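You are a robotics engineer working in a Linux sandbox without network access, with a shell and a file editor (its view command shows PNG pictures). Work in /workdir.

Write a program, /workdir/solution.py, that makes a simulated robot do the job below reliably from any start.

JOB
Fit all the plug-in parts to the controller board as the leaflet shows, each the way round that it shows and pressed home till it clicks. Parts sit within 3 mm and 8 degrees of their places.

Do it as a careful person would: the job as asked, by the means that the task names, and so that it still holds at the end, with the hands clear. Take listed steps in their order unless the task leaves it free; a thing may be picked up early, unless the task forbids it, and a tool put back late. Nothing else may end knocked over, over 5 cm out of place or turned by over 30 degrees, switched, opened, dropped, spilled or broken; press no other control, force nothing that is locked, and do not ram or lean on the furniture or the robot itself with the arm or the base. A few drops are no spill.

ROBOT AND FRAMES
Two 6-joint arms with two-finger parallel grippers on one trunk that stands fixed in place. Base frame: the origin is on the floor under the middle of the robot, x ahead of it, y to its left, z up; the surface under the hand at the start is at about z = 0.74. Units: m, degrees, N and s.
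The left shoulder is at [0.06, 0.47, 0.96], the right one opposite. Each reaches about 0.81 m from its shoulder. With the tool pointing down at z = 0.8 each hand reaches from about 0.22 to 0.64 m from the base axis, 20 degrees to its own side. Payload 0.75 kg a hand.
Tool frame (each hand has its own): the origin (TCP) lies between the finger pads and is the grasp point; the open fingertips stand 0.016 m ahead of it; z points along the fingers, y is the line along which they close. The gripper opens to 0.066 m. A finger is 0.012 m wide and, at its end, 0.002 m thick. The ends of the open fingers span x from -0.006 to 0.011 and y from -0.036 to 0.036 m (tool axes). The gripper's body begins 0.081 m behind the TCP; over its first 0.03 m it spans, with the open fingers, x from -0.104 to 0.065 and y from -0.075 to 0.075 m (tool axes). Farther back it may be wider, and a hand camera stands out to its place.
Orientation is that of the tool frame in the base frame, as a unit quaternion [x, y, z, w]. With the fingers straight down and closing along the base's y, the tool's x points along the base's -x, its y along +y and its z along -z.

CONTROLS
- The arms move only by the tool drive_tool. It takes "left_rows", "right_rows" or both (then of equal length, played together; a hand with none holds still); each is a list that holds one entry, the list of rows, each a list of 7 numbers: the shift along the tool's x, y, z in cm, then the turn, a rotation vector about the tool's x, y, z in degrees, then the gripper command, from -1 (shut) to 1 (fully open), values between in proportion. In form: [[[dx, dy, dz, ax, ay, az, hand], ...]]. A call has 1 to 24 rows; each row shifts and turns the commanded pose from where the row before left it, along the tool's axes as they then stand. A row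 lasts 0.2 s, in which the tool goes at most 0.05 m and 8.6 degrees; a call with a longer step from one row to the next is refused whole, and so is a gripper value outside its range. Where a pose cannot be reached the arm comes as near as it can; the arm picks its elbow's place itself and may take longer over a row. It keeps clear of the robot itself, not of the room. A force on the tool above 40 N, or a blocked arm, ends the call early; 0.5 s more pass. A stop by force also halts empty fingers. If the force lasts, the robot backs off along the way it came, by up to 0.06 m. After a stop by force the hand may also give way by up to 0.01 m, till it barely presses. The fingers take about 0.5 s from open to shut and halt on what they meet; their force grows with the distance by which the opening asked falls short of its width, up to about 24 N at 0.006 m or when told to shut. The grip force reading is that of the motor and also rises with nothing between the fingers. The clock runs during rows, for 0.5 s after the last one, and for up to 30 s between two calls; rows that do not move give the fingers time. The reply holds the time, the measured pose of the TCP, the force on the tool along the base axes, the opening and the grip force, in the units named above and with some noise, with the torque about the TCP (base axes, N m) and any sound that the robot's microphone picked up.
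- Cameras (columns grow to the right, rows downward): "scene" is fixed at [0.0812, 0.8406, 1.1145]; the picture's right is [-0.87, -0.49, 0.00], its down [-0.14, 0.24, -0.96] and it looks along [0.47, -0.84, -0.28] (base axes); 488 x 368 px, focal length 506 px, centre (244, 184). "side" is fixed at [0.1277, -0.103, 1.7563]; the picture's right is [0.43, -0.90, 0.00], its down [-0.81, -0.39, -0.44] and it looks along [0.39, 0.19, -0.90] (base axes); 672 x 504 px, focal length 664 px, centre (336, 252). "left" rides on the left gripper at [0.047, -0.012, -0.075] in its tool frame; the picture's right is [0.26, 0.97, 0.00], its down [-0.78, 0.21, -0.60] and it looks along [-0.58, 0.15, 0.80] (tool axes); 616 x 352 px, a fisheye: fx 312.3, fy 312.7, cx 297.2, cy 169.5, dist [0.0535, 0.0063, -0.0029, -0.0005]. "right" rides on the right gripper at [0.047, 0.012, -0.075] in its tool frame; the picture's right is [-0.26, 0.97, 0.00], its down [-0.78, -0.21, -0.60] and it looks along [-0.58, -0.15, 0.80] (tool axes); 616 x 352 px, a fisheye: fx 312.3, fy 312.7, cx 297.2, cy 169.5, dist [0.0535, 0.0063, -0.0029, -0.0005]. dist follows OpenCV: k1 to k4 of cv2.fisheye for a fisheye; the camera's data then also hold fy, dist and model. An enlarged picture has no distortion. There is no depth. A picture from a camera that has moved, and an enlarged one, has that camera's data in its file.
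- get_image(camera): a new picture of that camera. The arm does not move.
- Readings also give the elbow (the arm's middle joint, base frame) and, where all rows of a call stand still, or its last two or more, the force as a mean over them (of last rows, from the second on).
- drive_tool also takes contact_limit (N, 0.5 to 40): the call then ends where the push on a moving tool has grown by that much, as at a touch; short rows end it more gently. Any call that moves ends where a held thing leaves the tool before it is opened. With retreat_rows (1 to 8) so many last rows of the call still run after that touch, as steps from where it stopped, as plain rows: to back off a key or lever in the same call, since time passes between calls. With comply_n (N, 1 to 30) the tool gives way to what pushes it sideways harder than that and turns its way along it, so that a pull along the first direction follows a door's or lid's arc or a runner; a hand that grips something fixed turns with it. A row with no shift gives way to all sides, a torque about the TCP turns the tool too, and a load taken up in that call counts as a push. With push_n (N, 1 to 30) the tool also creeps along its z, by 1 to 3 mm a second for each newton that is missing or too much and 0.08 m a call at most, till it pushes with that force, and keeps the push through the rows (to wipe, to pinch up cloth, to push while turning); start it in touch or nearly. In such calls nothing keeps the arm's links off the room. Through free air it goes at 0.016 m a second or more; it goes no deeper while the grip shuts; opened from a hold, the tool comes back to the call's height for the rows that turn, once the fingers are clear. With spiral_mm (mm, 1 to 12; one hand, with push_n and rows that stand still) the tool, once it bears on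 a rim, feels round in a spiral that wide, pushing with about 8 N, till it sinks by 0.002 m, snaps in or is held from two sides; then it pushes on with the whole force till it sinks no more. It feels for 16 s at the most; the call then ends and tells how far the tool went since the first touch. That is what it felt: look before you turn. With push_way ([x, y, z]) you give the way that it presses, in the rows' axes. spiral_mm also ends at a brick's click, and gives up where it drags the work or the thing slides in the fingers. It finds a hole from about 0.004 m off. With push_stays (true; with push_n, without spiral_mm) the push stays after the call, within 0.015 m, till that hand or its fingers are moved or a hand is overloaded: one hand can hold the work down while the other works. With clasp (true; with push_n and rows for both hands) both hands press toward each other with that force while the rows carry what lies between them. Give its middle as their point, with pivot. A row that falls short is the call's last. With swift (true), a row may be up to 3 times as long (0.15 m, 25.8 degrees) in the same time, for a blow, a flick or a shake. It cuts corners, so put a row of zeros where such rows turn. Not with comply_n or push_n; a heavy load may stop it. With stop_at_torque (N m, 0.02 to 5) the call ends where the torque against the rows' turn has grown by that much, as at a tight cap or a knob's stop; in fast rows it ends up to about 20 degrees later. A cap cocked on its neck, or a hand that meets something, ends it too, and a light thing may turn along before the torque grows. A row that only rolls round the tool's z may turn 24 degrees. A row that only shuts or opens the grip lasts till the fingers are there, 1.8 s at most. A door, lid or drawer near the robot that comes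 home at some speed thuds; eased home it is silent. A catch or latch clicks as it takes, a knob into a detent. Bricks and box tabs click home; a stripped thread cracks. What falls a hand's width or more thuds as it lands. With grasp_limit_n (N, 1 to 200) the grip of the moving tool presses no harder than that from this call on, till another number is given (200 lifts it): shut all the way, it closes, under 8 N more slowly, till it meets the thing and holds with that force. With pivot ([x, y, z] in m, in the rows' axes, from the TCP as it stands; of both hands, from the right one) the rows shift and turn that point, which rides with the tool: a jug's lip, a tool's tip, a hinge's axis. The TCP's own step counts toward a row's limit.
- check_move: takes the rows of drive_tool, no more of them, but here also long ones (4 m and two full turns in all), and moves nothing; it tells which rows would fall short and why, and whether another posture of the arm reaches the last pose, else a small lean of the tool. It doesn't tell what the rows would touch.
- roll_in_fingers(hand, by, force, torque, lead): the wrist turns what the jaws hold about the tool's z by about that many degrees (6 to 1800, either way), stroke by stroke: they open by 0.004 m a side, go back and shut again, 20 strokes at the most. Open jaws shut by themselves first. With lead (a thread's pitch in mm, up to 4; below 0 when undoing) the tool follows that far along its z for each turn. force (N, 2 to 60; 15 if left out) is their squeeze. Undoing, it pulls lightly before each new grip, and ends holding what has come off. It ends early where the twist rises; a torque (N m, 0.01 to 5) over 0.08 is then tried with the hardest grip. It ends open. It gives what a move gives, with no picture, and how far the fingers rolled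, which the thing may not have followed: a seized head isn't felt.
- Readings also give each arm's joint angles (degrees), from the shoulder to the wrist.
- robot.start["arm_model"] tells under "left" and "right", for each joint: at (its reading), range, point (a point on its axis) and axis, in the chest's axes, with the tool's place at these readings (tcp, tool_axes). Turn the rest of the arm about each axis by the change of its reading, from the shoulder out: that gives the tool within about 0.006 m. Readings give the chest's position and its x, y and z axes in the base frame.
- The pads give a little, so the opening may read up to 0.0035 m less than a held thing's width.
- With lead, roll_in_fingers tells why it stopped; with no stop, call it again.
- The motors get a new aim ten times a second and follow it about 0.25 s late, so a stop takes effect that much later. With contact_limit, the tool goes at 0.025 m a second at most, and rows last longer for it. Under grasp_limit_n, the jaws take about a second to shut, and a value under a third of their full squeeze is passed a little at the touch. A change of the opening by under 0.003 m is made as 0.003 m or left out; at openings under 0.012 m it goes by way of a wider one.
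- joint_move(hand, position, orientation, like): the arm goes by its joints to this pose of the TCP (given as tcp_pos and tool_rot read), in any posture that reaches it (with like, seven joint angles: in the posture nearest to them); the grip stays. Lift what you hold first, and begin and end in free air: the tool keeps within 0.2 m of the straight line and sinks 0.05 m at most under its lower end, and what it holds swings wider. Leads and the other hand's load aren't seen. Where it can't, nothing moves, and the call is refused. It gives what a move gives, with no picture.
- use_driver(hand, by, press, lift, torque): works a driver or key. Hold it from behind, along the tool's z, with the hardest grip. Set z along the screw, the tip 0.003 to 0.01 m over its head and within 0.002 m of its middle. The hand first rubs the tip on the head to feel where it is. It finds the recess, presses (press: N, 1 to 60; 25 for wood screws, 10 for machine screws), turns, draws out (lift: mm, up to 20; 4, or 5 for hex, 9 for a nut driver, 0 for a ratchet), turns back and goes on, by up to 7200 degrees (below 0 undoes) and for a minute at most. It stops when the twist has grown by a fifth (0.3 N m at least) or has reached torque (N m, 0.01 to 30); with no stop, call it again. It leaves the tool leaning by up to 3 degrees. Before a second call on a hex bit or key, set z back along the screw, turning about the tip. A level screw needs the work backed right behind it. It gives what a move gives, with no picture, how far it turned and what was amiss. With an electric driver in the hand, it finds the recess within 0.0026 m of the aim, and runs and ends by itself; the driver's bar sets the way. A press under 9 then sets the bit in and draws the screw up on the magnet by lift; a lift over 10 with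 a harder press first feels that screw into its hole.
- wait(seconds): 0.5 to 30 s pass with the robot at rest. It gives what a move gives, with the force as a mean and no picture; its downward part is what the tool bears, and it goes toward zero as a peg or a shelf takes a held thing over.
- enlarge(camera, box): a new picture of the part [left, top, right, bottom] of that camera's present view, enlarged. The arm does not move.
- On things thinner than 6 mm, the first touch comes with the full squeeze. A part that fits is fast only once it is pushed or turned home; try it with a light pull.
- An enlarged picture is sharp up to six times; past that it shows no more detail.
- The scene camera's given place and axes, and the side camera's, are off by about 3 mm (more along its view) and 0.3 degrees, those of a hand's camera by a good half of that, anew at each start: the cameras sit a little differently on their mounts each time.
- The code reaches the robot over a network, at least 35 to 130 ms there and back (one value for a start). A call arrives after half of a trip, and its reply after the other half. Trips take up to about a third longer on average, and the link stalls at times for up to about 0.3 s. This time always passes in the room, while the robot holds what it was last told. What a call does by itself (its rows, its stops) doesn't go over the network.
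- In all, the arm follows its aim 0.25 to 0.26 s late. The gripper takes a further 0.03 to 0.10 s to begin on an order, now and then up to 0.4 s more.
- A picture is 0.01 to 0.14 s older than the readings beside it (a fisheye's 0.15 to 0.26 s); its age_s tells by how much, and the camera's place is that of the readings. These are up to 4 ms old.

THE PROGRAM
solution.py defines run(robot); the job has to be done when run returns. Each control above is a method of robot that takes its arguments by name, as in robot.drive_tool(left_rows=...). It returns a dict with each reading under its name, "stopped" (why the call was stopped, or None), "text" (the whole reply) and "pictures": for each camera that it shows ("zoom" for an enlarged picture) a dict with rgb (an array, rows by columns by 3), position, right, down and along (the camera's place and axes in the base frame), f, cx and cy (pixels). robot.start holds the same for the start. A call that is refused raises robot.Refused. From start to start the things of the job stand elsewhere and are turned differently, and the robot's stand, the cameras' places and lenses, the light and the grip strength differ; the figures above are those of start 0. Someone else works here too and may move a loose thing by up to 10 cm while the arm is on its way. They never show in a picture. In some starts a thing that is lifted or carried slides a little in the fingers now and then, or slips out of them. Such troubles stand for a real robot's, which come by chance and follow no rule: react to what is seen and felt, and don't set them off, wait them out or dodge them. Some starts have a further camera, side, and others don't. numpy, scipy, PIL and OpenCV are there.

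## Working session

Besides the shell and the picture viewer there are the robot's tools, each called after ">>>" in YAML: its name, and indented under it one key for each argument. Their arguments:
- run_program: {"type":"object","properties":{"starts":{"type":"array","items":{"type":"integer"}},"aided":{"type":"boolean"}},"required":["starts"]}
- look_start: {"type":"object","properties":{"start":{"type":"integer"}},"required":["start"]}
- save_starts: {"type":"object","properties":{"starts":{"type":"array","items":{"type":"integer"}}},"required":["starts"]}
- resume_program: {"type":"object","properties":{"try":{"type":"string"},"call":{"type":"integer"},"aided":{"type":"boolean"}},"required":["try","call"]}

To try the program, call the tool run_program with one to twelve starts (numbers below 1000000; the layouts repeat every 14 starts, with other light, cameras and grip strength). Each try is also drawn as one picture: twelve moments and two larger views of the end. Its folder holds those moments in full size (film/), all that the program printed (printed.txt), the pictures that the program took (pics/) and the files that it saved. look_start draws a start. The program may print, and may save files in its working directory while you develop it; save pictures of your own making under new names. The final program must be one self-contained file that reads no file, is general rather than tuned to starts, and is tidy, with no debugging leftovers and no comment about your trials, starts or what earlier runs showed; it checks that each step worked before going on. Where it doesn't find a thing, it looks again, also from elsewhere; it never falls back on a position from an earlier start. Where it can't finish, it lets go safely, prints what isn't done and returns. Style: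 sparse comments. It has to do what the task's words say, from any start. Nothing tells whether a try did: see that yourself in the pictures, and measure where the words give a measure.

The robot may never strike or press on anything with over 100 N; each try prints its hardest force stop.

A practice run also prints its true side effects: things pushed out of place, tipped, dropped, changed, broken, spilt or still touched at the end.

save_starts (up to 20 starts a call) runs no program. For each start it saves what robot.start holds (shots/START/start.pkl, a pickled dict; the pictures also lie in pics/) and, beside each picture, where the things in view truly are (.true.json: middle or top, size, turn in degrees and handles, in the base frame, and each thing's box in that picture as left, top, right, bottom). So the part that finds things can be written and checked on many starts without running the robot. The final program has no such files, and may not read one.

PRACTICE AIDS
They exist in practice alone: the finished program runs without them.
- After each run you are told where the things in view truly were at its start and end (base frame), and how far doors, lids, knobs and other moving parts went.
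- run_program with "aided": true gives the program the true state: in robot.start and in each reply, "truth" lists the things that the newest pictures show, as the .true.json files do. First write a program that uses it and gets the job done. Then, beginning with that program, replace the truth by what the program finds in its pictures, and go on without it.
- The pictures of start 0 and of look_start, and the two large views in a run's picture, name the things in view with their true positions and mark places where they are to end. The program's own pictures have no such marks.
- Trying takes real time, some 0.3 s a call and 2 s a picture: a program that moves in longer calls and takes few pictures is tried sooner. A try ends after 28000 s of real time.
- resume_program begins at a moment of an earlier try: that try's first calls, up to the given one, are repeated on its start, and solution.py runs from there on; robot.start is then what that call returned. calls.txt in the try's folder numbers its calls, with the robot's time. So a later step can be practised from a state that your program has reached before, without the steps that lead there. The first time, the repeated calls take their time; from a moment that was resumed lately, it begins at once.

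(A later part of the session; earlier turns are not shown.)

View /workdir/tmp/a.png

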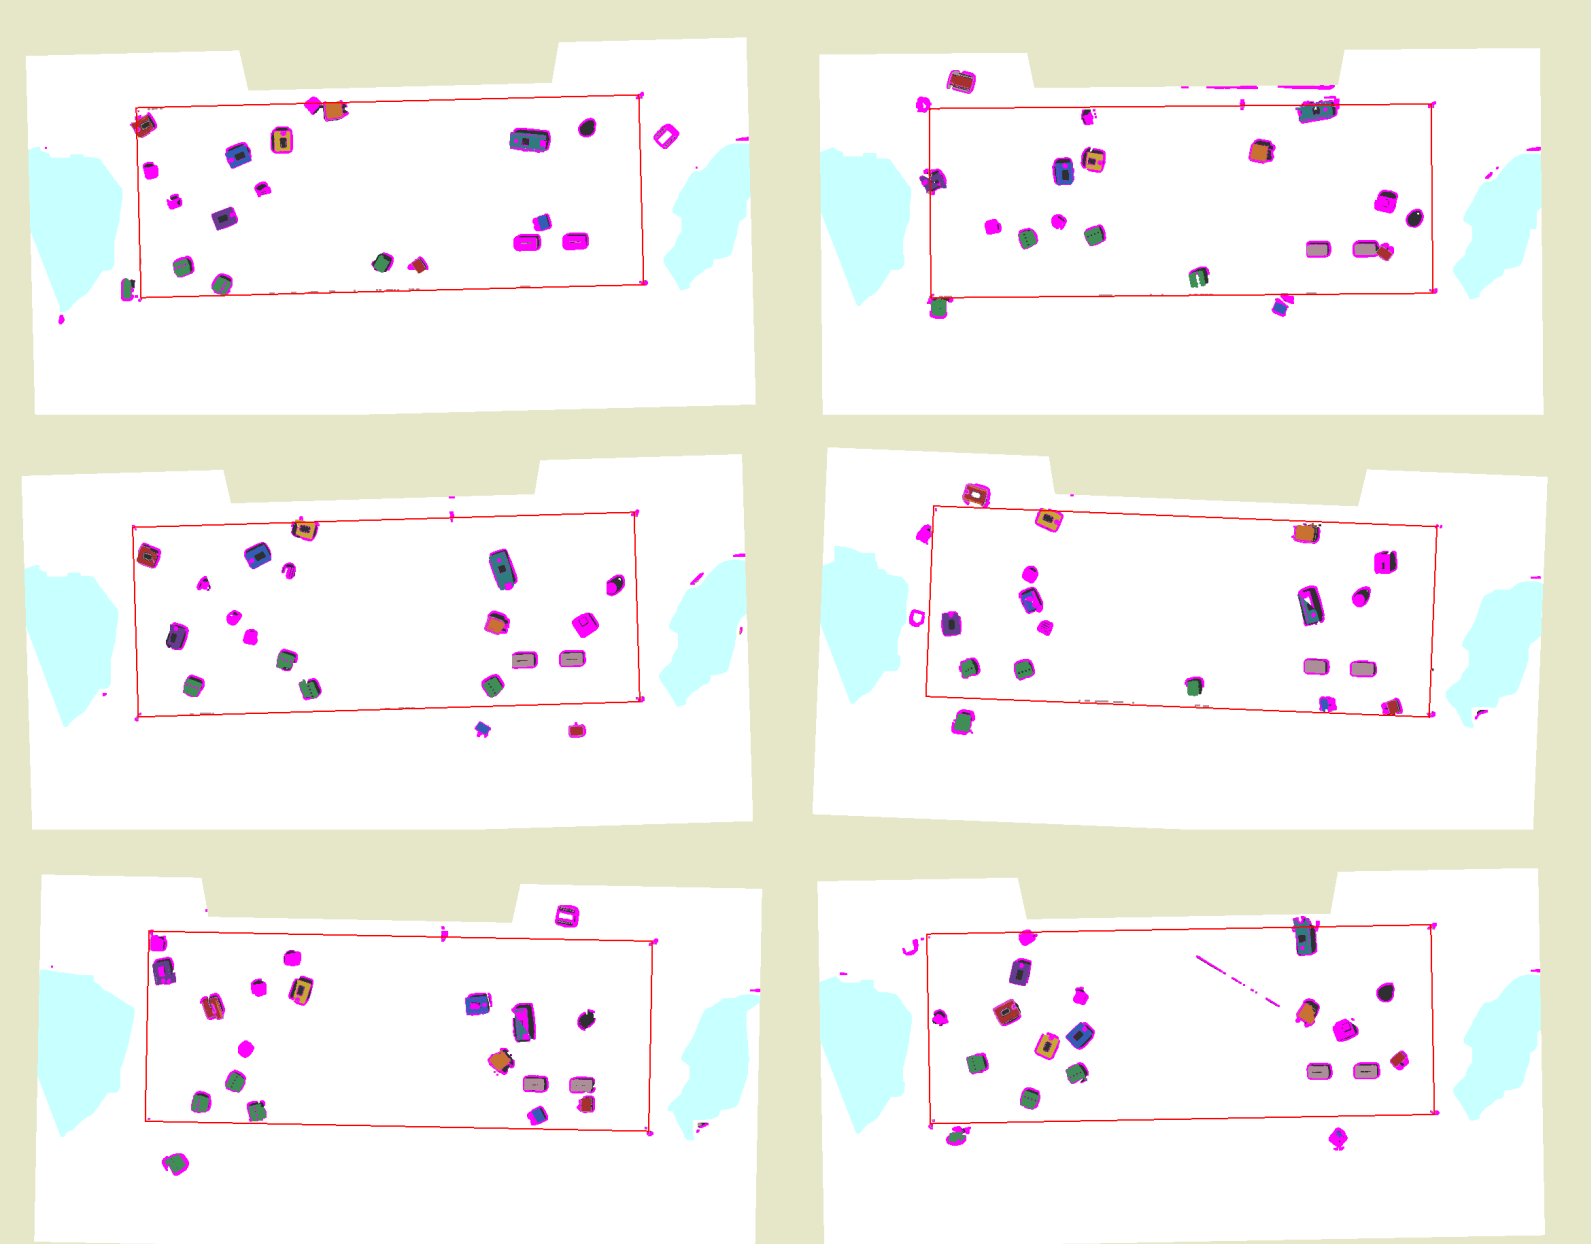

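```bash
cd /workdir; wc -l src/*.py; cat mk.sh mks.sh; cat src/base.py src/arm.py
```

```text
   308 src/arm.py
   170 src/base.py
    75 src/hand.py
   445 src/job.py
   104 src/models.py
   293 src/plan.py
   192 src/search.py
   180 src/table.py
   292 src/vision.py
   282 src/work.py
  2341 total
#!/bin/bash
cd /workdir; cat src/base.py src/vision.py src/models.py src/search.py src/hand.py src/arm.py src/plan.py src/table.py src/work.py src/job.py "$@" > /workdir/solution.py && python3 -m py_compile /workdir/solution.py
#!/bin/bash
# mks.sh "[indexes]" [extra]: dev build that fits only these places
cd /workdir; printf "$(cat exp/some.py)\n" "$1" > tmp/some.py; shift; ./mk.sh exp/devlog.py tmp/some.py "$@"
import time
from functools import cache, cached_property, lru_cache, partial
from itertools import pairwise

import cv2
import numpy as np
from scipy.spatial import KDTree
from scipy.spatial.transform import Rotation

RAD = np.pi / 180
X, Y, Z = np.eye(3)


def unit(v):
    v = np.asarray(v, float)
    return v / np.linalg.norm(v)


def cross(a, b):
    return np.stack([a[..., 1] * b[..., 2] - a[..., 2] * b[..., 1], a[..., 2] * b[..., 0] - a[..., 0] * b[..., 2],
                     a[..., 0] * b[..., 1] - a[..., 1] * b[..., 0]], -1)


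def dot(a, b):
    return np.einsum('...i,...i->...', a, b)


def units(a):
    return a / (np.sqrt(dot(a, a))[..., None] + 1e-12)


def rot(v):
    return cv2.Rodrigues(np.asarray(v, float))[0]


def rotvec(R):
    return Rotation.from_matrix(R[:3, :3]).as_rotvec()


def frame(R=None, p=None):
    R, p = np.eye(3) if R is None else R, np.zeros(3) if p is None else np.asarray(p)
    T = np.zeros(np.broadcast_shapes(R.shape[:-2], p.shape[:-1]) + (4, 4))
    T[..., :3, :3], T[..., :3, 3], T[..., 3, 3] = R, p, 1
    return T


def inv(T):
    R = np.swapaxes(T[..., :3, :3], -1, -2)
    return frame(R, -dot(R, T[..., None, :3, 3]))


def apply(T, pts):
    """Points through a pose; a stack of poses gives a stack of results."""
    pts = np.asarray(pts, float)
    return pts @ np.swapaxes(T[..., :3, :3], -1, -2) + (T[..., None, :3, 3] if pts.ndim > 1 else T[..., :3, 3])


def shifted(T, d):
    return frame(None, d) @ T


def about(k, a):
    """Turns about the axis k, for one angle or an array of them."""
    R = np.zeros(np.shape(a) + (3, 3))
    i, j = (k + 1) % 3, (k + 2) % 3
    R[..., k, k], R[..., i, i], R[..., j, j], R[..., j, i], R[..., i, j] = 1, np.cos(a), np.cos(a), np.sin(a), -np.sin(a)
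    return R


rx, ry, rz = (partial(about, k) for k in range(3))


def ramp(x):
    return np.clip(x, 0, 1)


def combinations(*values):
    return [g.ravel() for g in np.meshgrid(*values, indexing='ij')]


def wrap(a):
    return (a + np.pi) % (2 * np.pi) - np.pi


def blend(A, B, t):
    R = A[:3, :3] @ rot(t * rotvec(A[:3, :3].T @ B[:3, :3]))
    return frame(R, A[:3, 3] + t * (B[:3, 3] - A[:3, 3]))


def twist(x, pivot):
    turn = rot(x[3:])
    return frame(turn, pivot + x[:3] - turn @ pivot)


def gap(A, B):
    return np.linalg.norm(A[:3, 3] - B[:3, 3]), np.linalg.norm(rotvec(A[:3, :3].T @ B[:3, :3]))


class Chain:
    """Kinematics of one arm; q is waist, shoulder, elbow, forearm roll, wrist pitch, wrist roll."""
    USED = [0, 1, 3, 4, 5, 6]
    TOOL = ry(np.pi / 2)

    def __init__(self, model, chest):
        pts, axes = np.array(model['point']), np.array(model['axis'])
        mirror = np.sign(axes[0][2])
        self.signs = np.array([mirror, 1, 1, mirror, 1, mirror])
        self.limits = np.array(model['range'])[self.USED] * RAD
        self.shoulder = pts[1] + chest
        self.stand, self.offset = np.eye(4), np.zeros(6)
        upper = pts[3] - pts[1]
        self.l1 = np.linalg.norm(upper)
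        self.l2 = np.linalg.norm(pts[5] - pts[3])
        self.l3 = np.linalg.norm(np.array(model['tcp']) - pts[5])
        self.bend = np.arccos(upper[2] / self.l1) - model['at'][1] * RAD

    def links(self, q):
        a = np.moveaxis(q * self.signs, -1, 0)
        R1 = rz(a[0])
        elbow = self.shoulder + self.l1 * (R1 @ ry(a[1] + self.bend))[..., 2]
        R3 = R1 @ ry(a[1] + a[2] - np.pi / 2)
        wrist = elbow + self.l2 * R3[..., 0]
        R = R3 @ rx(a[3]) @ ry(a[4]) @ rx(a[5]) @ self.TOOL
        return apply(self.stand, elbow), apply(self.stand, wrist), self.stand @ frame(R, wrist + self.l3 * R[..., 2])

    def fk(self, q):
        return self.links(q)[2]

    def solve(self, T):
        """Postures for one tool pose or a stack of them, and the strain of each (inf: out of reach)."""
        T = inv(self.stand) @ T
        w = T[..., :3, 3] - self.l3 * T[..., :3, 2] - self.shoulder
        span = np.linalg.norm(w, axis=-1)
        d = np.clip(span, 0.1, self.l1 + self.l2 - 1e-5)
        waist = np.arctan2(w[..., 1], w[..., 0])
        drop = np.arctan2(np.hypot(w[..., 0], w[..., 1]), w[..., 2])
        upper = drop - np.arccos((self.l1 ** 2 + d * d - self.l2 ** 2) / (2 * self.l1 * d))
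        fore = drop + np.arccos((self.l2 ** 2 + d * d - self.l1 ** 2) / (2 * self.l2 * d))
        M = np.swapaxes(rz(waist) @ ry(fore - np.pi / 2), -1, -2) @ T[..., :3, :3] @ self.TOOL.T
        q = np.stack([waist, upper - self.bend, fore - upper + self.bend, np.arctan2(M[..., 1, 0], -M[..., 2, 0]),
                      np.arccos(np.clip(M[..., 0, 0], -1, 1)), np.arctan2(M[..., 0, 1], M[..., 0, 2])], -1) * self.signs
        slack = np.minimum(q - self.offset - self.limits[:, 0], self.limits[:, 1] - q + self.offset) / RAD
        others = np.delete(slack, 1, -1).min(-1)
        stretch = 1 - (self.l1 + self.l2 - span) / 0.055
        strain = 2 * ramp(stretch) ** 3 + 3 * ramp(1 - slack[..., 1] / 9) ** 2 + 2 * ramp(1 - others / 16) ** 2 + \
            3 * ramp(1 - q[..., 4] / (32 * RAD)) ** 2
        ok = (stretch < 0.955) & (span > 0.2) & (others > 5) & (slack[..., 1] > 0) & (q[..., 4] > 9 * RAD)
        return q, np.where(ok, strain, np.inf)

    def ik(self, T):
        return self.solve(T)[0]

    def axes(self, q):
        """Each joint's axis, and a point on it."""
        a = q * self.signs
        elbow, wrist, T = self.links(q)
        R1 = rz(a[0])
        R4 = R1 @ ry(a[1] + a[2] - np.pi / 2) @ rx(a[3])
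        axes = np.array([Z, R1[:, 1], R1[:, 1], R4[:, 0], R4[:, 1], T[:3, 2]]) * self.signs[:, None]
        return axes, np.array([self.shoulder, self.shoulder, elbow, wrist, wrist, wrist]), T

    def jacobian(self, q):
        axes, points, T = self.axes(q)
        return np.vstack([cross(axes, T[:3, 3] - points).T, axes.T])

    def load(self, q):
        """Rough torque of the arm's own weight on each joint."""
        axes, p, T = self.axes(q)
        masses = ((0.8, 0.3 * p[1] + 0.7 * p[2], 2), (0.75, 0.45 * p[2] + 0.55 * p[3], 3), (0.95, apply(T, [-0.01, 0, -0.115]), 6))
        return sum(m * -9.81 * cross(axes, c - p)[:, 2] * (np.arange(6) < n) for m, c, n in masses)


# ---------------------------------------------------------------- the arms

def camera_pose(pic):
    u, _, v = np.linalg.svd(np.stack([pic['right'], pic['down'], pic['along']], 1))
    return frame(u @ v, pic['position'])


def lever(r):
    """Maps a twist about a point to the twist about the point r away from it."""
    A = np.eye(6)
    A[:3, 3:] = np.cross(np.eye(3), r).T
    return A


class Setback(Exception):
    """A step did not work out."""


def pointing(azimuth, tilt, roll=0.0):
    """Tool axes that point down, tilted toward the azimuth, with the camera on the low side."""
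    return rz(azimuth) @ ry(np.pi - tilt) @ rz(roll)


class Arm:
    """One arm. Joint vectors are true angles; what the motors read lies off by the offset."""
    STIFFNESS = np.array([360, 270, 230, 110, 300, 20.0])

    def __init__(self, robot, name):
        self.robot, self.name = robot, name
        self.chain, self.motors = (Chain(robot.start['arm_model'][name], np.array(robot.start['chest position'])) for _ in range(2))
        self.side, self.offset, self.skew = np.sign(self.chain.shoulder[1]), self.chain.offset, np.eye(4)
        self.grip, self.sounds, self.load, self.adrift = 1.0, [], np.zeros((0, 3)), False
        self.lag = np.array([[0, 0, .28, 0], [0, .12, .25, .05], [0, .17, .18, .04], [0, .5, .15, 0], [0, .1, .2, 0], [0, 0, .25, 0]]) * RAD
        self.lag_doubt = np.array([np.diag([.1, s, .15, s / 2]) ** 2 for s in (0, .05, .08, .6, .6, .6)]) * RAD ** 2
        self.read(robot.start)
        self.aim = self.reading.copy()
        self.lens = robot.start['pictures'][name]
        self.mount = inv(self.told) @ camera_pose(self.lens)
        self.eye = self.mount[:3, 3]
        self.home = self.chain.ik(frame(pointing(-0.5 * self.side, 0.0), [0.3, 0.36 * self.side, 0.97]))

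    def read(self, reply):
        self.reply = reply
        self.sounds += [reply['heard']] if reply.get('heard') else []
        self.reading = np.array(self.value('joint angles'))[Chain.USED] * RAD
        self.told = blend(frame(Rotation.from_quat(self.value('tool_rot')).as_matrix()), self.motors.fk(self.reading), 0.6)
        self.note(self.value('tcp_pos'))

    def note(self, tcp):
        self.told[:3, 3] = tcp
        fine = self.motors.ik(self.told)
        if np.abs(fine - self.reading).max() < RAD:
            self.reading = fine

    def value(self, key):
        return self.reply[self.name + '_' + key]

    @property
    def q(self):
        return self.reading + self.offset

    @property
    def pose(self):
        return self.chain.fk(self.q)

    @property
    def width(self):
        return self.value('gripper_width')

    @property
    def widest(self):
        return max(self.width, 0.033 * (self.grip + 1))

    def lag_terms(self, q, way, torque=0.0):
        load = self.chain.load(q)
        return np.stack([np.ones(6), load, -way, -way * np.abs(load - torque)], 1)

    def aim_for(self, q, way, torque=0.0):
        """Where the motors must aim for the joints to come to rest at q, having moved that way against that torque."""
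        return q - self.offset - dot(self.lag, self.lag_terms(q, way, torque)) + torque / self.STIFFNESS

    def call(self, control, **arguments):
        try:
            return getattr(self.robot, control)(**arguments)
        except self.robot.Refused as refusal:
            raise Setback('%s was refused: %s' % (control, refusal)) from refusal

    def learn_lag(self, way):
        terms = self.lag_terms(self.q, way)
        for j in np.flatnonzero(np.abs(way) > 0.99):
            P, f = self.lag_doubt[j], terms[j]
            gain = P @ f / (f @ P @ f + (0.15 * RAD) ** 2)
            self.lag[j] += gain * np.clip(self.reading[j] - self.aim[j] - self.lag[j] @ f, -RAD, RAD)
            self.lag_doubt[j] = P - np.outer(gain, f @ P) + np.diag([(0.03 * RAD) ** 2, 0, 0, 0])

    def play(self, aims):
        """Send the motors through these aims, a row each. False if the robot stopped on the way."""
        aims = np.clip(aims, *self.motors.limits.T)
        rows, at = [], self.motors.fk(self.aim)
        for to in self.motors.fk(aims):
            d, a = gap(at, to)
            n = int(max(d / 0.048, a / (8.4 * RAD))) + 1
            for U in [blend(at, to, (i + 1) / n) for i in range(n)]:
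                step = inv(at) @ U
                rows.append([*(step[:3, 3] * 100).tolist(), *(rotvec(step) / RAD).tolist(), self.grip])
                at = U
        self.aim = aims[-1]
        for k in range(0, len(rows), 24):
            self.read(self.call('drive_tool', **{self.name + '_rows': [rows[k:k + 24]]}))
            self.adrift |= "robot's body" in self.reply['text']
            if self.reply['stopped']:
                self.aim, self.adrift = self.reading.copy(), True
                return False
        return True

    def jump(self, q):
        """A move by the joints, which also ties the commanded pose to a known one."""
        aim = self.aim_for(q, np.zeros(6))
        T = self.motors.fk(aim)
        self.read(self.call('joint_move', hand=self.name, position=T[:3, 3].tolist(), like=np.insert(aim / RAD, 2, 0).tolist(),
                            orientation=Rotation.from_matrix(T[:3, :3]).as_quat().tolist()))
        self.adrift = bool(self.reply['stopped'])
        self.aim = self.reading.copy() if self.adrift else aim

    def follow(self, path, rest=1):
        """Go through the postures, a row each, with the aims set ahead by the joints' friction."""
        way, last, run, aims = np.zeros(6), self.q, np.zeros(6), []
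        for q in path:
            step = q - last
            moves = np.abs(step) > 0.04 * RAD
            run = np.where(moves, np.where(np.sign(step) == way, run + step, step), run)
            way, last = np.where(moves, np.sign(step), way), np.where(moves, q, last)
            aims.append(self.aim_for(q, way))
        if not self.play(aims + aims[-1:] * rest):
            raise Setback('the %s arm was stopped' % self.name)
        if rest and np.abs(self.q - path[-1]).max() < 1.2 * RAD and self.aim[1] < self.motors.limits[1, 1]:
            self.learn_lag(way * (np.abs(run) > 1.2 * RAD))

    def sweep(self, a, b):
        """Postures between a and b, spaced to suit a row."""
        poses = self.chain.fk(np.linspace(a, b, 7))
        longest = 6 * np.max([gap(A, B) for A, B in pairwise(poses)], 0)
        n = int(max(longest[0] / 0.04, longest[1] / (7.5 * RAD), np.abs(b - a).max() / (12 * RAD))) + 1
        return list(np.linspace(a, b, n + 1)[1:])

    def straight(self, A, B, step):
        d, a = gap(A, B)
        n = int(max(d / step, a / (6 * RAD))) + 1
        return [self.chain.ik(blend(A, B, (i + 1) / n)) for i in range(n)]

    def line(self, T, step=0.01, rest=1):
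        path = self.straight(self.pose, T, step)
        if np.abs(np.diff([self.q] + path, axis=0)).max() > 30 * RAD:
            raise Setback('no straight way for the %s arm' % self.name)
        self.follow(path, rest)

    def settle(self, T, within, tries=4):
        """Correct the fingertips' place until it is that near; gives what is left of the miss."""
        bias = np.zeros(3)
        for k in range(tries + 1):
            miss = apply(self.pose, TIP) - apply(T, TIP)
            if np.linalg.norm(miss) < within or k == tries:
                return np.linalg.norm(miss)
            bias = np.clip(bias - 0.5 * miss * (k > 0), -0.003, 0.003)
            self.follow([self.chain.ik(shifted(T, bias))])

    def bearing(self, point):
        """The ways outward, sideways and up at a point, as rows."""
        outward = unit((point - self.chain.shoulder) * (X + Y))
        return np.array([outward, np.cross(Z, outward), Z])

    def come_down(self, T, point, bias):
        """Come down to T the same way again and again, each time set off against the miss, till the point stands true."""
        ways = self.bearing(point)
        steps = np.array([(0, 2, 3), (0, 2, 6), (0, 0, 6), (0, 0, 4), (0, 0, 2), (0, 0, 0)]) / 1000 @ ways
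        for k in range(8):
            self.follow(self.chain.ik(shifted(twist(bias, point) @ T, steps)))
            miss = np.r_[apply(self.pose @ inv(T), point) - point, rotvec(self.pose @ inv(T))]
            note('  down', f1(ways @ miss[:3] * 1e3), 'rot', f1(ways @ miss[3:] / RAD), 'bias', f1(ways @ bias[:3] * 1e3), f1(ways @ bias[3:] / RAD))
            if np.all(np.abs(np.r_[ways @ miss[:3] * 1000, miss[3:] / RAD]) < np.array([0.55, 0.35, 1.5, 1.2, 1.2, 0.7]) * (1 + k / 8)):
                break
            most = np.repeat([0.004, RAD], 3)
            bias[:] = np.clip(bias - miss * np.repeat([max(0.85 ** (2 * k + 1), 0.5), 0.5], 3), -most, most)

    def bear_down(self, T, force, point, heading):
        """Aim so that the tool, held up at T on its way along the heading, pushes straight down on the point."""
        q = self.chain.ik(T)
        J = self.chain.jacobian(q)
        torque = J.T @ np.concatenate([-force * Z, np.cross(point - T[:3, 3], -force * Z)])
        way = np.linalg.lstsq(J, np.r_[heading, 0, 0, 0], rcond=None)[0]
        aim = self.aim_for(q, np.clip(4 * way / np.abs(way).max(), -1, 1), torque)
        return self.play([(self.aim + aim) / 2, aim, aim])

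    def ease(self):
        """Take the push off."""
        self.play(np.linspace(self.aim, self.aim_for(self.q, np.zeros(6)), 5)[1:])

    def set_jaws(self, opening):
        self.grip = float(np.clip(opening / 0.033 - 1, -1, 1))

    def work_jaws(self, opening):
        self.set_jaws(opening)
        self.play([self.aim] * 3)

    def look(self, point, radius):
        """An enlarged picture from the hand's camera of what lies round the point."""
        c = apply(inv(self.pose @ self.skew @ self.mount), point)
        aside, lens = np.hypot(c[0], c[1]) + 1e-9, self.lens
        angle = np.arctan2(aside, c[2])
        size = np.array(lens['rgb'].shape[1::-1])
        half = int(np.clip(lens['f'] * np.arctan(radius / np.linalg.norm(c)), 52, 150))
        centre = np.array([lens['cx'], lens['cy']]) + lens['f'] * angle * (1 + lens['dist'][0] * angle ** 2) * c[:2] / aside
        centre = np.clip(centre, half, size - half).astype(int)
        for _ in range(3):
            time.sleep(0.2)  # a picture is older than the readings that come with it
            pic = self.call('enlarge', camera=self.name, box=[*(centre - half).tolist(), *(centre + half).tolist()])['pictures']['zoom']
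            if np.linalg.norm(pic['position'] - apply(self.told, self.eye)) < 0.0005:
                break
            note('  slip', self.name, f1((pic['position'] - apply(self.told, self.eye)) * 1e3))
            self.read(self.call('wait', seconds=0.5))
        self.note(pic['position'] - self.told[:3, :3] @ self.eye)
        mount = inv(self.motors.fk(self.reading)) @ camera_pose(pic)
        view = View(pic['rgb'], pic['f'], pic['cx'] - 0.5, pic['cy'] - 0.5, self.pose @ self.skew @ mount)
        view.arm, view.reading, view.mount = self, self.reading, mount
        return view


class Press:
    """Bears down on a point that rides with the tool, and steers it onto the upright through a goal."""

    def __init__(self, arm, point, goal, bias=0.0):
        self.arm, self.point, self.goal, self.ways = arm, apply(inv(arm.pose), point), goal, arm.bearing(goal)
        self.home, self.bias, self.last = shifted(arm.pose, goal - point), bias + np.zeros(3), np.ones(3)
        self.stopped = False
        arm.sounds.clear()

    @property
    def miss(self):
        return apply(self.arm.pose, self.point) - self.goal

    @property
    def clicked(self):
        return 'snap' in self.arm.sounds

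    def off(self, aside=0.0):
        return (self.miss - aside) * (X + Y)

    def step(self, force, aside=0.0, gain=0.4):
        miss, off = self.miss, self.off(aside)
        stuck = np.linalg.norm(miss - self.last) < 0.00015
        self.bias = np.clip(self.bias - gain * off * (1 + stuck * 0.0008 / (np.linalg.norm(off) + 0.0002)), -0.003, 0.003)
        self.last = miss
        T = shifted(self.home, aside + self.bias + max(miss[2] - 0.002, 0) * Z)
        self.stopped = not self.arm.bear_down(T, force, self.goal, -off - 0.002 * Z)
        note('  step', force, 'to', f1(self.radial(aside + 0 * miss)[:2]), 'bias', f1(self.radial(self.bias)[:2]), 'miss', f1(self.radial(self.miss)), 'F', f1(self.radial(self.arm.value('ft_force')) / 1e3), 'rot', f1(rotvec(self.arm.pose @ inv(self.home)) / RAD), 'sh %.1f' % (self.arm.aim[1] / RAD))


class Calibration:
    """Works out the joints' offsets, the cameras' seats and the robot's stand from sightings of the board."""
    ARM = np.concatenate([np.array([1.2, .6, .6, 3, 1.5, 2.5]) * RAD, [.0018] * 3, [.2 * RAD] * 3])
    STAND = np.array([.015, .015, .003, .4 * RAD, .4 * RAD, 4 * RAD])
    NOISE = np.diag([2e-4] * 3 + [.06 * RAD] * 3) ** 2

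    def __init__(self, arms, board):
        self.arms, self.board = arms, board
        self.x, self.sightings = np.zeros(30), []
        self.stiff = np.diag(np.concatenate([self.STAND, self.ARM, self.ARM]) ** -2.0)
        self.doubt = np.linalg.inv(self.stiff)

    def terms(self, arm, reading):
        """The tool's pose, and how the unknowns shift the seen board against the true one."""
        k = 6 + 12 * self.arms.index(arm)
        tool, middle = arm.chain.fk(reading + arm.offset), apply(self.board, BOARD.middle)
        J = np.zeros((6, 30))
        J[:, :6] = np.eye(6)
        J[:, k:k + 6] = lever(middle - tool[:3, 3]) @ arm.chain.jacobian(reading + arm.offset)
        J[:, k + 6:k + 12] = lever(middle - apply(tool, arm.eye)) @ np.kron(np.eye(2), tool[:3, :3])
        A = lever(middle - tool[:3, 3])
        return tool, J, A @ self.NOISE @ A.T

    def move_board(self, T):
        self.sightings = [(arm, reading, seen @ inv(self.board) @ T, cov) for arm, reading, seen, cov in self.sightings]
        self.board = T

    def spread(self, view):
        _, J, noise = self.terms(view.arm, view.reading)
        return np.linalg.cholesky(J @ self.doubt @ J.T + 4 * noise)

    def add(self, view, T, covariance):
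        self.sightings.append((view.arm, view.reading, view.mount @ inv(view.pose) @ T, covariance))
        for _ in range(3 if len(self.sightings) < 12 else 1):
            H, g = self.stiff.copy(), -self.stiff @ self.x
            for arm, reading, seen, cov in self.sightings[:16] + self.sightings[16:][-40:]:
                tool, J, noise = self.terms(arm, reading)
                U = tool @ arm.skew @ seen
                miss = np.concatenate([apply(U, BOARD.middle) - apply(self.board, BOARD.middle), rotvec(U @ inv(self.board))])
                W = np.linalg.inv(cov + noise)
                if seen is not self.sightings[-1][2]:
                    W = W / max(1, np.sqrt(miss @ W @ miss) / 4)
                H += J.T @ W @ J
                g -= J.T @ W @ miss
            self.doubt = np.linalg.inv(H)
            self.x += self.doubt @ g
            for arm, x in zip(self.arms, self.x[6:].reshape(2, 12)):
                arm.offset[:], arm.skew = x[:6], twist(x[6:], arm.eye)
                arm.chain.stand = twist(self.x[:6], apply(self.board, BOARD.middle))
```

```bash
cd /workdir; cat src/work.py src/hand.py
```

```text
# ---------------------------------------------------------------- getting about and looking

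class Missing(Setback):
    """A part is nowhere to be seen."""


def lookalikes(kind, places):
    """Other parts, not yet fitted, of much the same colour."""
    kinds = {p.kind for p in places if not p.filled} - {kind}
    return [k for k in sorted(kinds) if SHAPES[k].paint[0] == SHAPES[kind].paint[0] or {k, kind} <= set(GREY_PARTS) or
            {k, kind} == {'purple driver', 'blue driver'}]


def least_distance(a, b):
    return np.sqrt(np.maximum(dot(a, a)[..., None] + dot(b, b) - 2 * a @ b.T, 0).min((-1, -2)))


def laid_flat(T):
    return frame(rz(np.arctan2(T[1, 0], T[0, 0])), [*apply(T, BOARD.middle)[:2], MAT_TOP + 0.001])


class Workplace:
    def __init__(self, robot):
        self.arms = [Arm(robot, 'left'), Arm(robot, 'right')]
        self.places = leaflet_places()
        self.cal = self.chart = None
        self.heights = Heights(0.81)
        self.mistaken, self.hints = [], []
        self.came_last, self.board_lost = self.arms[0], False

    def other(self, arm):
        return self.arms[arm is self.arms[0]]

    def free_arm(self, point):
        return min(self.arms, key=lambda arm: np.linalg.norm(point - arm.chain.shoulder) + len(arm.load))

    def seat(self, place):
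        return self.cal.board @ place.seat

    def fixtures(self, but=None):
        """The board and the parts on it."""
        return [(BOARD, self.cal.board)] + [(SHAPES[p.kind], self.seat(p)) for p in self.places if p.filled and p is not but]

    def hands(self):
        return [(hand_shape(arm.width + 0.0005, arm.side), arm.pose) for arm in self.arms]

    def with_board(self, heights):
        for shape, T in self.fixtures():
            heights.add_shape(shape, T)
        return heights

    def room_at(self, arm, postures):
        """For each posture, how far the hand and the forearm stay from the things and from the other arm."""
        other = self.other(arm)
        (elbows, wrists, tools), (elbow, wrist, tool) = arm.chain.links(np.array(postures)), other.chain.links(other.q)
        pts = apply(tools, np.concatenate([hand_points(arm.widest, arm.side), arm.load]))
        near, forearms = apply(inv(tool), pts), np.linspace(elbows, wrists, 8, axis=1)
        limb, hand = np.linspace(elbow, wrist, 8), apply(tool, hand_points(other.width, other.side))
        return np.min([self.heights.room(pts, 8), room_at_fingers(near, other.width) - 0.01, room_at_body(near, other.side) - 0.01,
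                       least_distance(pts, limb) - 0.06, least_distance(forearms, hand) - 0.06, least_distance(forearms, limb) - 0.11], 0)

    def travel(self, arm, goal):
        """Through free air to a posture, by the first of several ways that has room."""
        if arm.adrift:
            arm.jump(arm.q)
        lift, self.came_last = np.eye(6)[1] * RAD, arm
        ways = [[], [arm.q - 6 * lift], [goal - 6 * lift]] + [[arm.q - k * lift, goal - k * lift] for k in (5, 10, 18)]
        ways.append([arm.q - 10 * lift, arm.home, goal - 10 * lift])
        ways.append([arm.home, np.r_[arm.home[:3], goal[3:]], goal - np.eye(6)[0] * (goal[0] - arm.home[0]) / 3])
        tried = []
        for via in ways:
            path = [q for a, b in pairwise([arm.q, *via, goal]) for q in arm.sweep(a, b)]
            room = self.room_at(arm, [q for a, b in pairwise([arm.q] + path) for q in (a, (a + b) / 2)] + [goal])
            steps = np.arange(len(room))
            needed = np.minimum(np.minimum(room[0] + 0.003 * steps, room[-1] + 0.003 * steps[::-1]) - 0.002, 0.025)
            tried.append((np.min(room - needed), path))
            if tried[-1][0] >= 0:
                break
        note('TIGHT', arm.name, max(t[0] for t in tried) * 1e3, 'least', self.room_at(arm, max(tried, key=lambda t: t[0])[1]).min() * 1e3) if max(t[0] for t in tried) < -0.012 else None
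        arm.follow(max(tried, key=lambda t: t[0])[1], 2)
        off, turned = gap(arm.pose, arm.chain.fk(goal))
        if off > 0.009 or turned > 2.5 * RAD:
            note('RESYNC', arm.name, off * 1e3, turned / RAD, f1(goal / RAD))
            arm.jump(goal)

    def park(self, arm):
        if np.abs(arm.q - arm.home).max() > 8 * RAD:
            self.travel(arm, arm.home)

    def go_alone(self, arm, T):
        self.park(self.other(arm))
        self.travel(arm, arm.chain.ik(T))

    def take_viewpoint(self, arm, point, distance, ray_cost):
        """Bring the camera to about that distance from the point, on a line of sight that costs little."""
        way = point - arm.chain.shoulder
        angles = range(-80, 81, 20), range(-20, 61, 10), range(-160, 161, 40), (20, 29, 38)
        aside, tilt, roll, off, far = combinations(*(np.array(a) * RAD for a in angles), distance * np.array([1, 1.2, 1.5, 2]))
        axes, rays = pointing(np.arctan2(way[1], way[0]) + aside, tilt, roll), np.stack([-np.sin(off), 0 * off, np.cos(off)], 1)
        q, cost = arm.chain.solve(frame(axes, point) @ frame(None, -arm.eye * [1, 0, 1] - far[:, None] * rays))
        cost += 4 * np.log(far / distance) + (off / RAD - 29) ** 2 / 500 + 0.15 * np.abs(q - arm.q).max(1) + (tilt / RAD / 90) ** 2
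        cost += ray_cost(dot(axes, rays[:, None]))
        arm.set_jaws(0.066)
        order = np.argsort(cost)[:min(np.isfinite(cost).sum(), 1500)]
        for k in range(0, len(order), 60):
            roomy = order[k:k + 60][self.room_at(arm, q[order[k:k + 60]]) > 0.015]
            if len(roomy):
                note('view', arm.name, 'far', far[roomy[0]], 'cost', cost[roomy[0]], 'ray', f1(axes[roomy[0]] @ rays[roomy[0]])) if distance == 0.15 else None
                return self.travel(arm, q[roomy[0]])
        raise Setback('no view of that spot')

    def look_at(self, point, distance, radius, slope=25, turn=0):
        """A picture of the point from about that distance, slope and side."""
        arm = self.free_arm(point)
        way = point - arm.chain.shoulder
        wanted = pointing(np.arctan2(way[1], way[0]) + turn * RAD, slope * RAD)[:, 2]
        self.park(self.other(arm))
        self.take_viewpoint(arm, point, distance, lambda rays: (np.arccos(np.clip(rays @ wanted, -1, 1)) / (20 * RAD)) ** 2)
        return self.look_past_fingers(arm, point, radius)

    @staticmethod
    def look_past_fingers(arm, point, radius):
        view = arm.look(point, radius)
        view.seen, view.sky = finger_mask(view, arm.pose, arm.width), 1
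        return view

    def look_aslant(self, point, turn):
        return [self.look_at(point, 0.16, 0.05, 35, turn + side) for side in (-50, 50)]

    def find_board(self):
        for x, y in ((0.52, 0), (0.5, 0.2), (0.5, -0.2), (0.38, 0), (0.62, 0)):
            point = np.array([x, y, MAT_TOP])
            view = self.look_at(point, 0.36, 0.2)
            T, quality, _, _ = max((fit_pose([view], BOARD, T, loose(0.015, 5), (3, 2, 2, 1, 1, 0), count=500)
                                    for T in board_guesses(view, point)), key=lambda fit: fit[1])
            trace('board', view, [(BOARD, T)], quality)
            if quality > 0.3:
                return laid_flat(T)
        raise Setback('the board was not found')

    def check_board(self):
        """Look whether the board has been moved, and follow it if so."""
        for guess in (lambda: self.cal.board, self.find_board):
            T = guess()
            view = self.look_at(apply(T, BOARD.middle), 0.22, 0.12)
            parts = [(shape, T @ inv(self.cal.board) @ U) for shape, U in self.fixtures()[1:]]
            T, quality, _, _ = fit_pose([view], BOARD, T, LEVEL, (3, 3, 2, 2, 1, 1, 0), parts, 600)
            trace('check', view, [(BOARD, T)], quality, rel(self.cal.board, T))
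            if quality > 0.4:
                break
        off, turned = gap(laid_flat(T), self.cal.board)
        if off > 0.001 or turned > 0.5 * RAD:
            self.cal.move_board(laid_flat(T))
            self.chart.board = self.cal.board
            self.take_stock()
        self.board_lost = False

    def register(self, view, others=()):
        """Tie the picture to the board that it shows, which also improves the arm's calibration. False if it shows too little."""
        fresh = sum(s[0] is view.arm for s in self.cal.sightings) < 4
        T, quality, length, covariance = fit_pose([view], BOARD, self.cal.board, 3 * self.cal.spread(view),
                                                  (4, 4, 3, 3, 2, 2, 1, 1, 0) if fresh else (3, 2, 1, 1, 0), others, 600)
        note('sight', view.arm.name, quality, int(length), rel(self.cal.board, T))
        off, turned = gap(T, self.cal.board)
        if quality < 0.33 or self.chart and (off > 0.0025 or turned > RAD):
            return False
        self.cal.add(view, T, covariance)
        view.pose = self.cal.board @ inv(T) @ view.pose
        return True

    def tie(self, views, others):
        """Register these pictures, of which some must show the board where it was."""
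        if not sum(self.register(view, others) for view in views):
            self.board_lost = True
            raise Setback('the board is not seen where it was')

    def calibrate(self, arm):
        middle = apply(self.cal.board, BOARD.middle)
        way = (middle - arm.chain.shoulder) * [1, 1, 0]
        good = 0
        for aside, tilt, roll, back in ((0, 10, 0, 11), (35, 35, -60, 9), (0, 15, -70, 9), (0, 25, -140, 9), (0, 40, 0, 10), (-35, 35, 60, 9),
                                        (0, 15, 70, 9), (0, 25, 140, 9), (-50, 20, 0, 12), (50, 20, 0, 12), (0, 25, 30, 14), (0, 25, -30, 14)):
            tools = frame(pointing(np.arctan2(way[1], way[0]) + aside * RAD, tilt * RAD, roll * RAD),
                          middle - np.outer(np.arange(8) * 0.015, unit(way))) @ frame(None, [0.03, 0, -back / 100])
            self.go_alone(arm, tools[np.argmin(arm.chain.solve(tools)[1] + 0.3 * np.arange(8))])
            good += self.register(self.look_past_fingers(arm, apply(arm.pose @ arm.mount, [0, -0.015, 0.2]), 0.1))
            if good == 8:
                return
        raise Setback('the %s camera does not see the board well' % arm.name)

    def scan(self, point, anew=True, slope=10, turn=0):
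        view = self.look_at(point, 0.27, 0.15, slope, turn)
        trace('survey', view, point=point, board=self.cal.board)
        self.chart.add(view, point, 0.2, anew)

    def survey(self, turn=0):
        """Chart all of the table that the arms can reach."""
        self.chart.merit[:], self.mistaken = 0, []
        for k, y in enumerate(np.linspace(0.42, -0.38, 6)):
            for x in (0.32, 0.49, 0.66)[::1 if k % 2 else -1]:
                self.scan(np.array([x, y, MAT_TOP]), False, 25 if turn else 10, turn)

    def take_stock(self):
        self.chart.sort_out()
        self.heights = self.with_board(self.chart.heights(True))

    def get_bearings(self):
        for arm in self.arms:
            arm.jump(arm.home)
        self.cal = Calibration(self.arms, self.find_board())
        for arm in self.arms[::-1]:
            self.calibrate(arm)
        self.chart = Chart(self.cal.board)
        self.survey()
        self.chart.lay_out()
        self.take_stock()

    def search_board(self, kind, turn=0):
        """Note where on the board such a part may have come to lie."""
        found = []
        for x in (-0.055, 0.055):
            view = self.look_at(apply(self.cal.board, [x, 0, 0.025]), 0.22, 0.11, 10, turn)
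            self.register(view, self.fixtures()[1:])
            found += strays(view, kind, self.fixtures())
            trace('strays', view, [], kind, *['%.2f %s' % (s, f1(apply(inv(self.cal.board), p) * 1e3)) for s, p in found], fixtures=[(NAME.get(id(s)), T) for s, T in self.fixtures()])
        for _, point in sorted(found, key=lambda f: -f[0])[:4]:
            if all(np.linalg.norm(point - hint) > 0.015 for hint in self.hints):
                self.hints.append(point)

    def identify(self, views, kind, point, others):
        """A sighting, if the pictures show a part of that kind near the point rather than anything else."""
        floor = self.chart.ground_at(point) if point[2] < MAT_TOP + 0.02 else self.heights.at(point, 8)
        seen = locate(views, kind, point, floor, others)
        rivals = lookalikes(kind, self.places) if 0.4 < seen.score < 0.85 else []
        rival = max((locate(views, k, point, floor, others).evidence for k in rivals), default=0)
        trace('part', views, [(SHAPES[kind], seen.pose)], kind, seen.edges, seen.score, int(seen.evidence), int(rival), point=point, floor=floor)
        if rival > seen.evidence:
            self.mistaken.append((kind, point))
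        elif seen.score > 0.62 or seen.score > 0.44 and seen.evidence > 70:
            return seen
        return None

    def inspect(self, kind, point, turn, hinted):
        """Look closely at what lies at the point, from three sides."""
        top = self.look_at(point, 0.14, 0.06, 10, turn)
        self.chart.add(top, point, 0.09, True)
        self.take_stock()
        near = [p for _, p in self.chart.spots(kind) if np.linalg.norm(p - point) < (0.012 if hinted else 0.03)]
        if near:
            point = top.ground(top.project(np.r_[near[0][:2], MAT_TOP]), near[0][2])
        elif not hinted:
            trace('gone', top, [], kind)
            return None
        return self.identify(self.look_aslant(point, turn) + [top], kind, point, self.fixtures() + [(self.chart.slab, self.chart.mat)])

    def doubts(self, kind, point):
        return sum(k == kind and np.linalg.norm(point - p) < 0.018 for k, p in self.mistaken)

    def find(self, kind):
        """A sighting of a loose part of that kind; where it is not, look around, and then everywhere anew."""
        for turn in (0, 70, -70, None):
            for _ in range(10):
                spots = [(signs * 0.5 ** n, p) for signs, p in self.chart.spots(kind) if (n := self.doubts(kind, p)) < 2]
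                hinted = bool(self.hints)
                if not hinted and not spots:
                    break
                point = self.hints.pop(0) if hinted else max(spots, key=lambda s: s[0])[1]
                note('spot', kind, f1(point * 1e3), hinted, *['%.2f' % s for s, _ in spots[:6]])
                seen = self.inspect(kind, point, (turn or 0) + 30 * self.doubts(kind, point), hinted)
                if seen:
                    self.hints = []
                    return seen
                self.mistaken.append((kind, point))
                self.scan(point)
                self.take_stock()
            if turn is not None:
                self.survey(turn + 35)
                self.take_stock()
                self.search_board(kind, turn)
        raise Missing('it was not found')


# ---------------------------------------------------------------- the hand's shape

TIP = np.array([0.0035, 0, 0.0162])
# sections of a finger (mm): z, x from, x to, inner face, outer face
FINGER = np.array([(-78, -24, 24, 8, 27), (-52, -27, 30.5, 5, 27), (-38, -21, 29, 4.5, 24), (-25, -16, 20, 3.7, 18.5),
                   (16.2, -1.3, 8.3, 0, 1.2)]) / 1000
# boxes of the left hand (mm): rail, camera and its bracket, spare mount and its bracket, wrist
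BODY = np.array([(-24, 30, -76, 76, -104, -78), (41, 65, -24, 0, -93, -71), (25, 45, -17, -7, -92, -82),
                 (-106, -58, -24, 24, -140, -96), (-60, -22, -15, 15, -138, -100), (-25, 25, -27, 27, -215, -100)]) / 1000


def section(z):
    return [np.interp(z, FINGER[:, 0], FINGER[:, k]) for k in range(1, 5)]


def body_boxes(side):
    boxes = BODY.reshape(-1, 3, 2) * np.array([1, side, 1])[:, None]
    return boxes.min(2), boxes.max(2)


def finger_points(width):
    pts = []
    for t in (0, 2, 4, 7, 10, 14, 19, 25, 32, 40, 47, 54, 61, 68, 80):
        z = TIP[2] - t / 1000
        x0, x1, y0, y1 = section(z)
        pts += [(x, y, z) for x in np.linspace(x0, x1, 4) for y in (y0, y1)] + [(x, (y0 + y1) / 2, z) for x in (x0, x1) if t > 9]
    pts = np.array(pts) + Y * width / 2
    return np.concatenate([pts, pts * [1, -1, 1]])


@cache
def body_points_of(side):
    pts = []
    for lo, hi in zip(*body_boxes(side)):
        grid = np.stack(combinations(*(np.linspace(a, b, int((b - a) / 0.013) + 2) for a, b in zip(lo, hi))), 1)
        rim = np.isclose(grid, lo) | np.isclose(grid, hi)
        pts.append(grid[(rim.sum(1) > 1) | np.isclose(grid[:, 2], hi[2])])
    return np.concatenate(pts)


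def hand_points(width, side):
    return np.concatenate([finger_points(width), body_points_of(side)])


def room_at_fingers(pts, width, travel=0.0):
    """Distance of the nearest of the points (tool axes) from the fingers, which may open by so much more."""
    x, y, z = pts[..., 0], np.abs(pts[..., 1]) - width / 2, pts[..., 2]
    x0, x1, y0, y1 = section(z)
    return np.max([x0 - x, x - x1, y0 - y, y - y1 - travel / 2, z - TIP[2], FINGER[0, 0] - z], 0).min(-1)


def room_at_body(pts, side):
    return np.min([np.maximum(lo - pts, pts - hi).max(-1) for lo, hi in zip(*body_boxes(side))], 0).min(-1)


def hand_shape(width, side):
    """The hand as boxes, to tell what it hides."""
    solids = [(lo * 1000, hi * 1000, 'black', False) for lo, hi in zip(*body_boxes(side))]
    for z0, z1 in pairwise(TIP[2] + 0.0005 - np.array([68, 54, 42, 33, 26, 20, 15, 11, 7, 3.5, 0]) / 1000):
        x0, x1, _, y1 = np.array(section(z0)) * 1000
        y0 = section(z1)[2] * 1000 - 0.2
        solids += [box((x0 + x1) / 2, s * (width * 500 + (y0 + y1) / 2), z0 * 1000, x1 - x0 + 1, y1 - y0, z1 * 1000, 'black') for s in (1, -1)]
    return Solid(solids)


def finger_mask(view, tool, width):
    """Zero where the fingers stand in the picture."""
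    mask = np.ones(view.rgb.shape[:2], np.uint8)
    for side in (1, -1):
        rings = [[(x, side * (width / 2 + y), z) for x in (x0, x1) for y in (y0, y1)] for z, x0, x1, y0, y1 in FINGER[1:]]
        for a, b in pairwise(view.project(apply(tool, rings))):
            cv2.fillConvexPoly(mask, cv2.convexHull(np.clip(np.concatenate([a, b]), -3e4, 3e4).astype(np.int32)), 0)
    return cv2.erode(mask, np.ones((21, 21), np.uint8))
```

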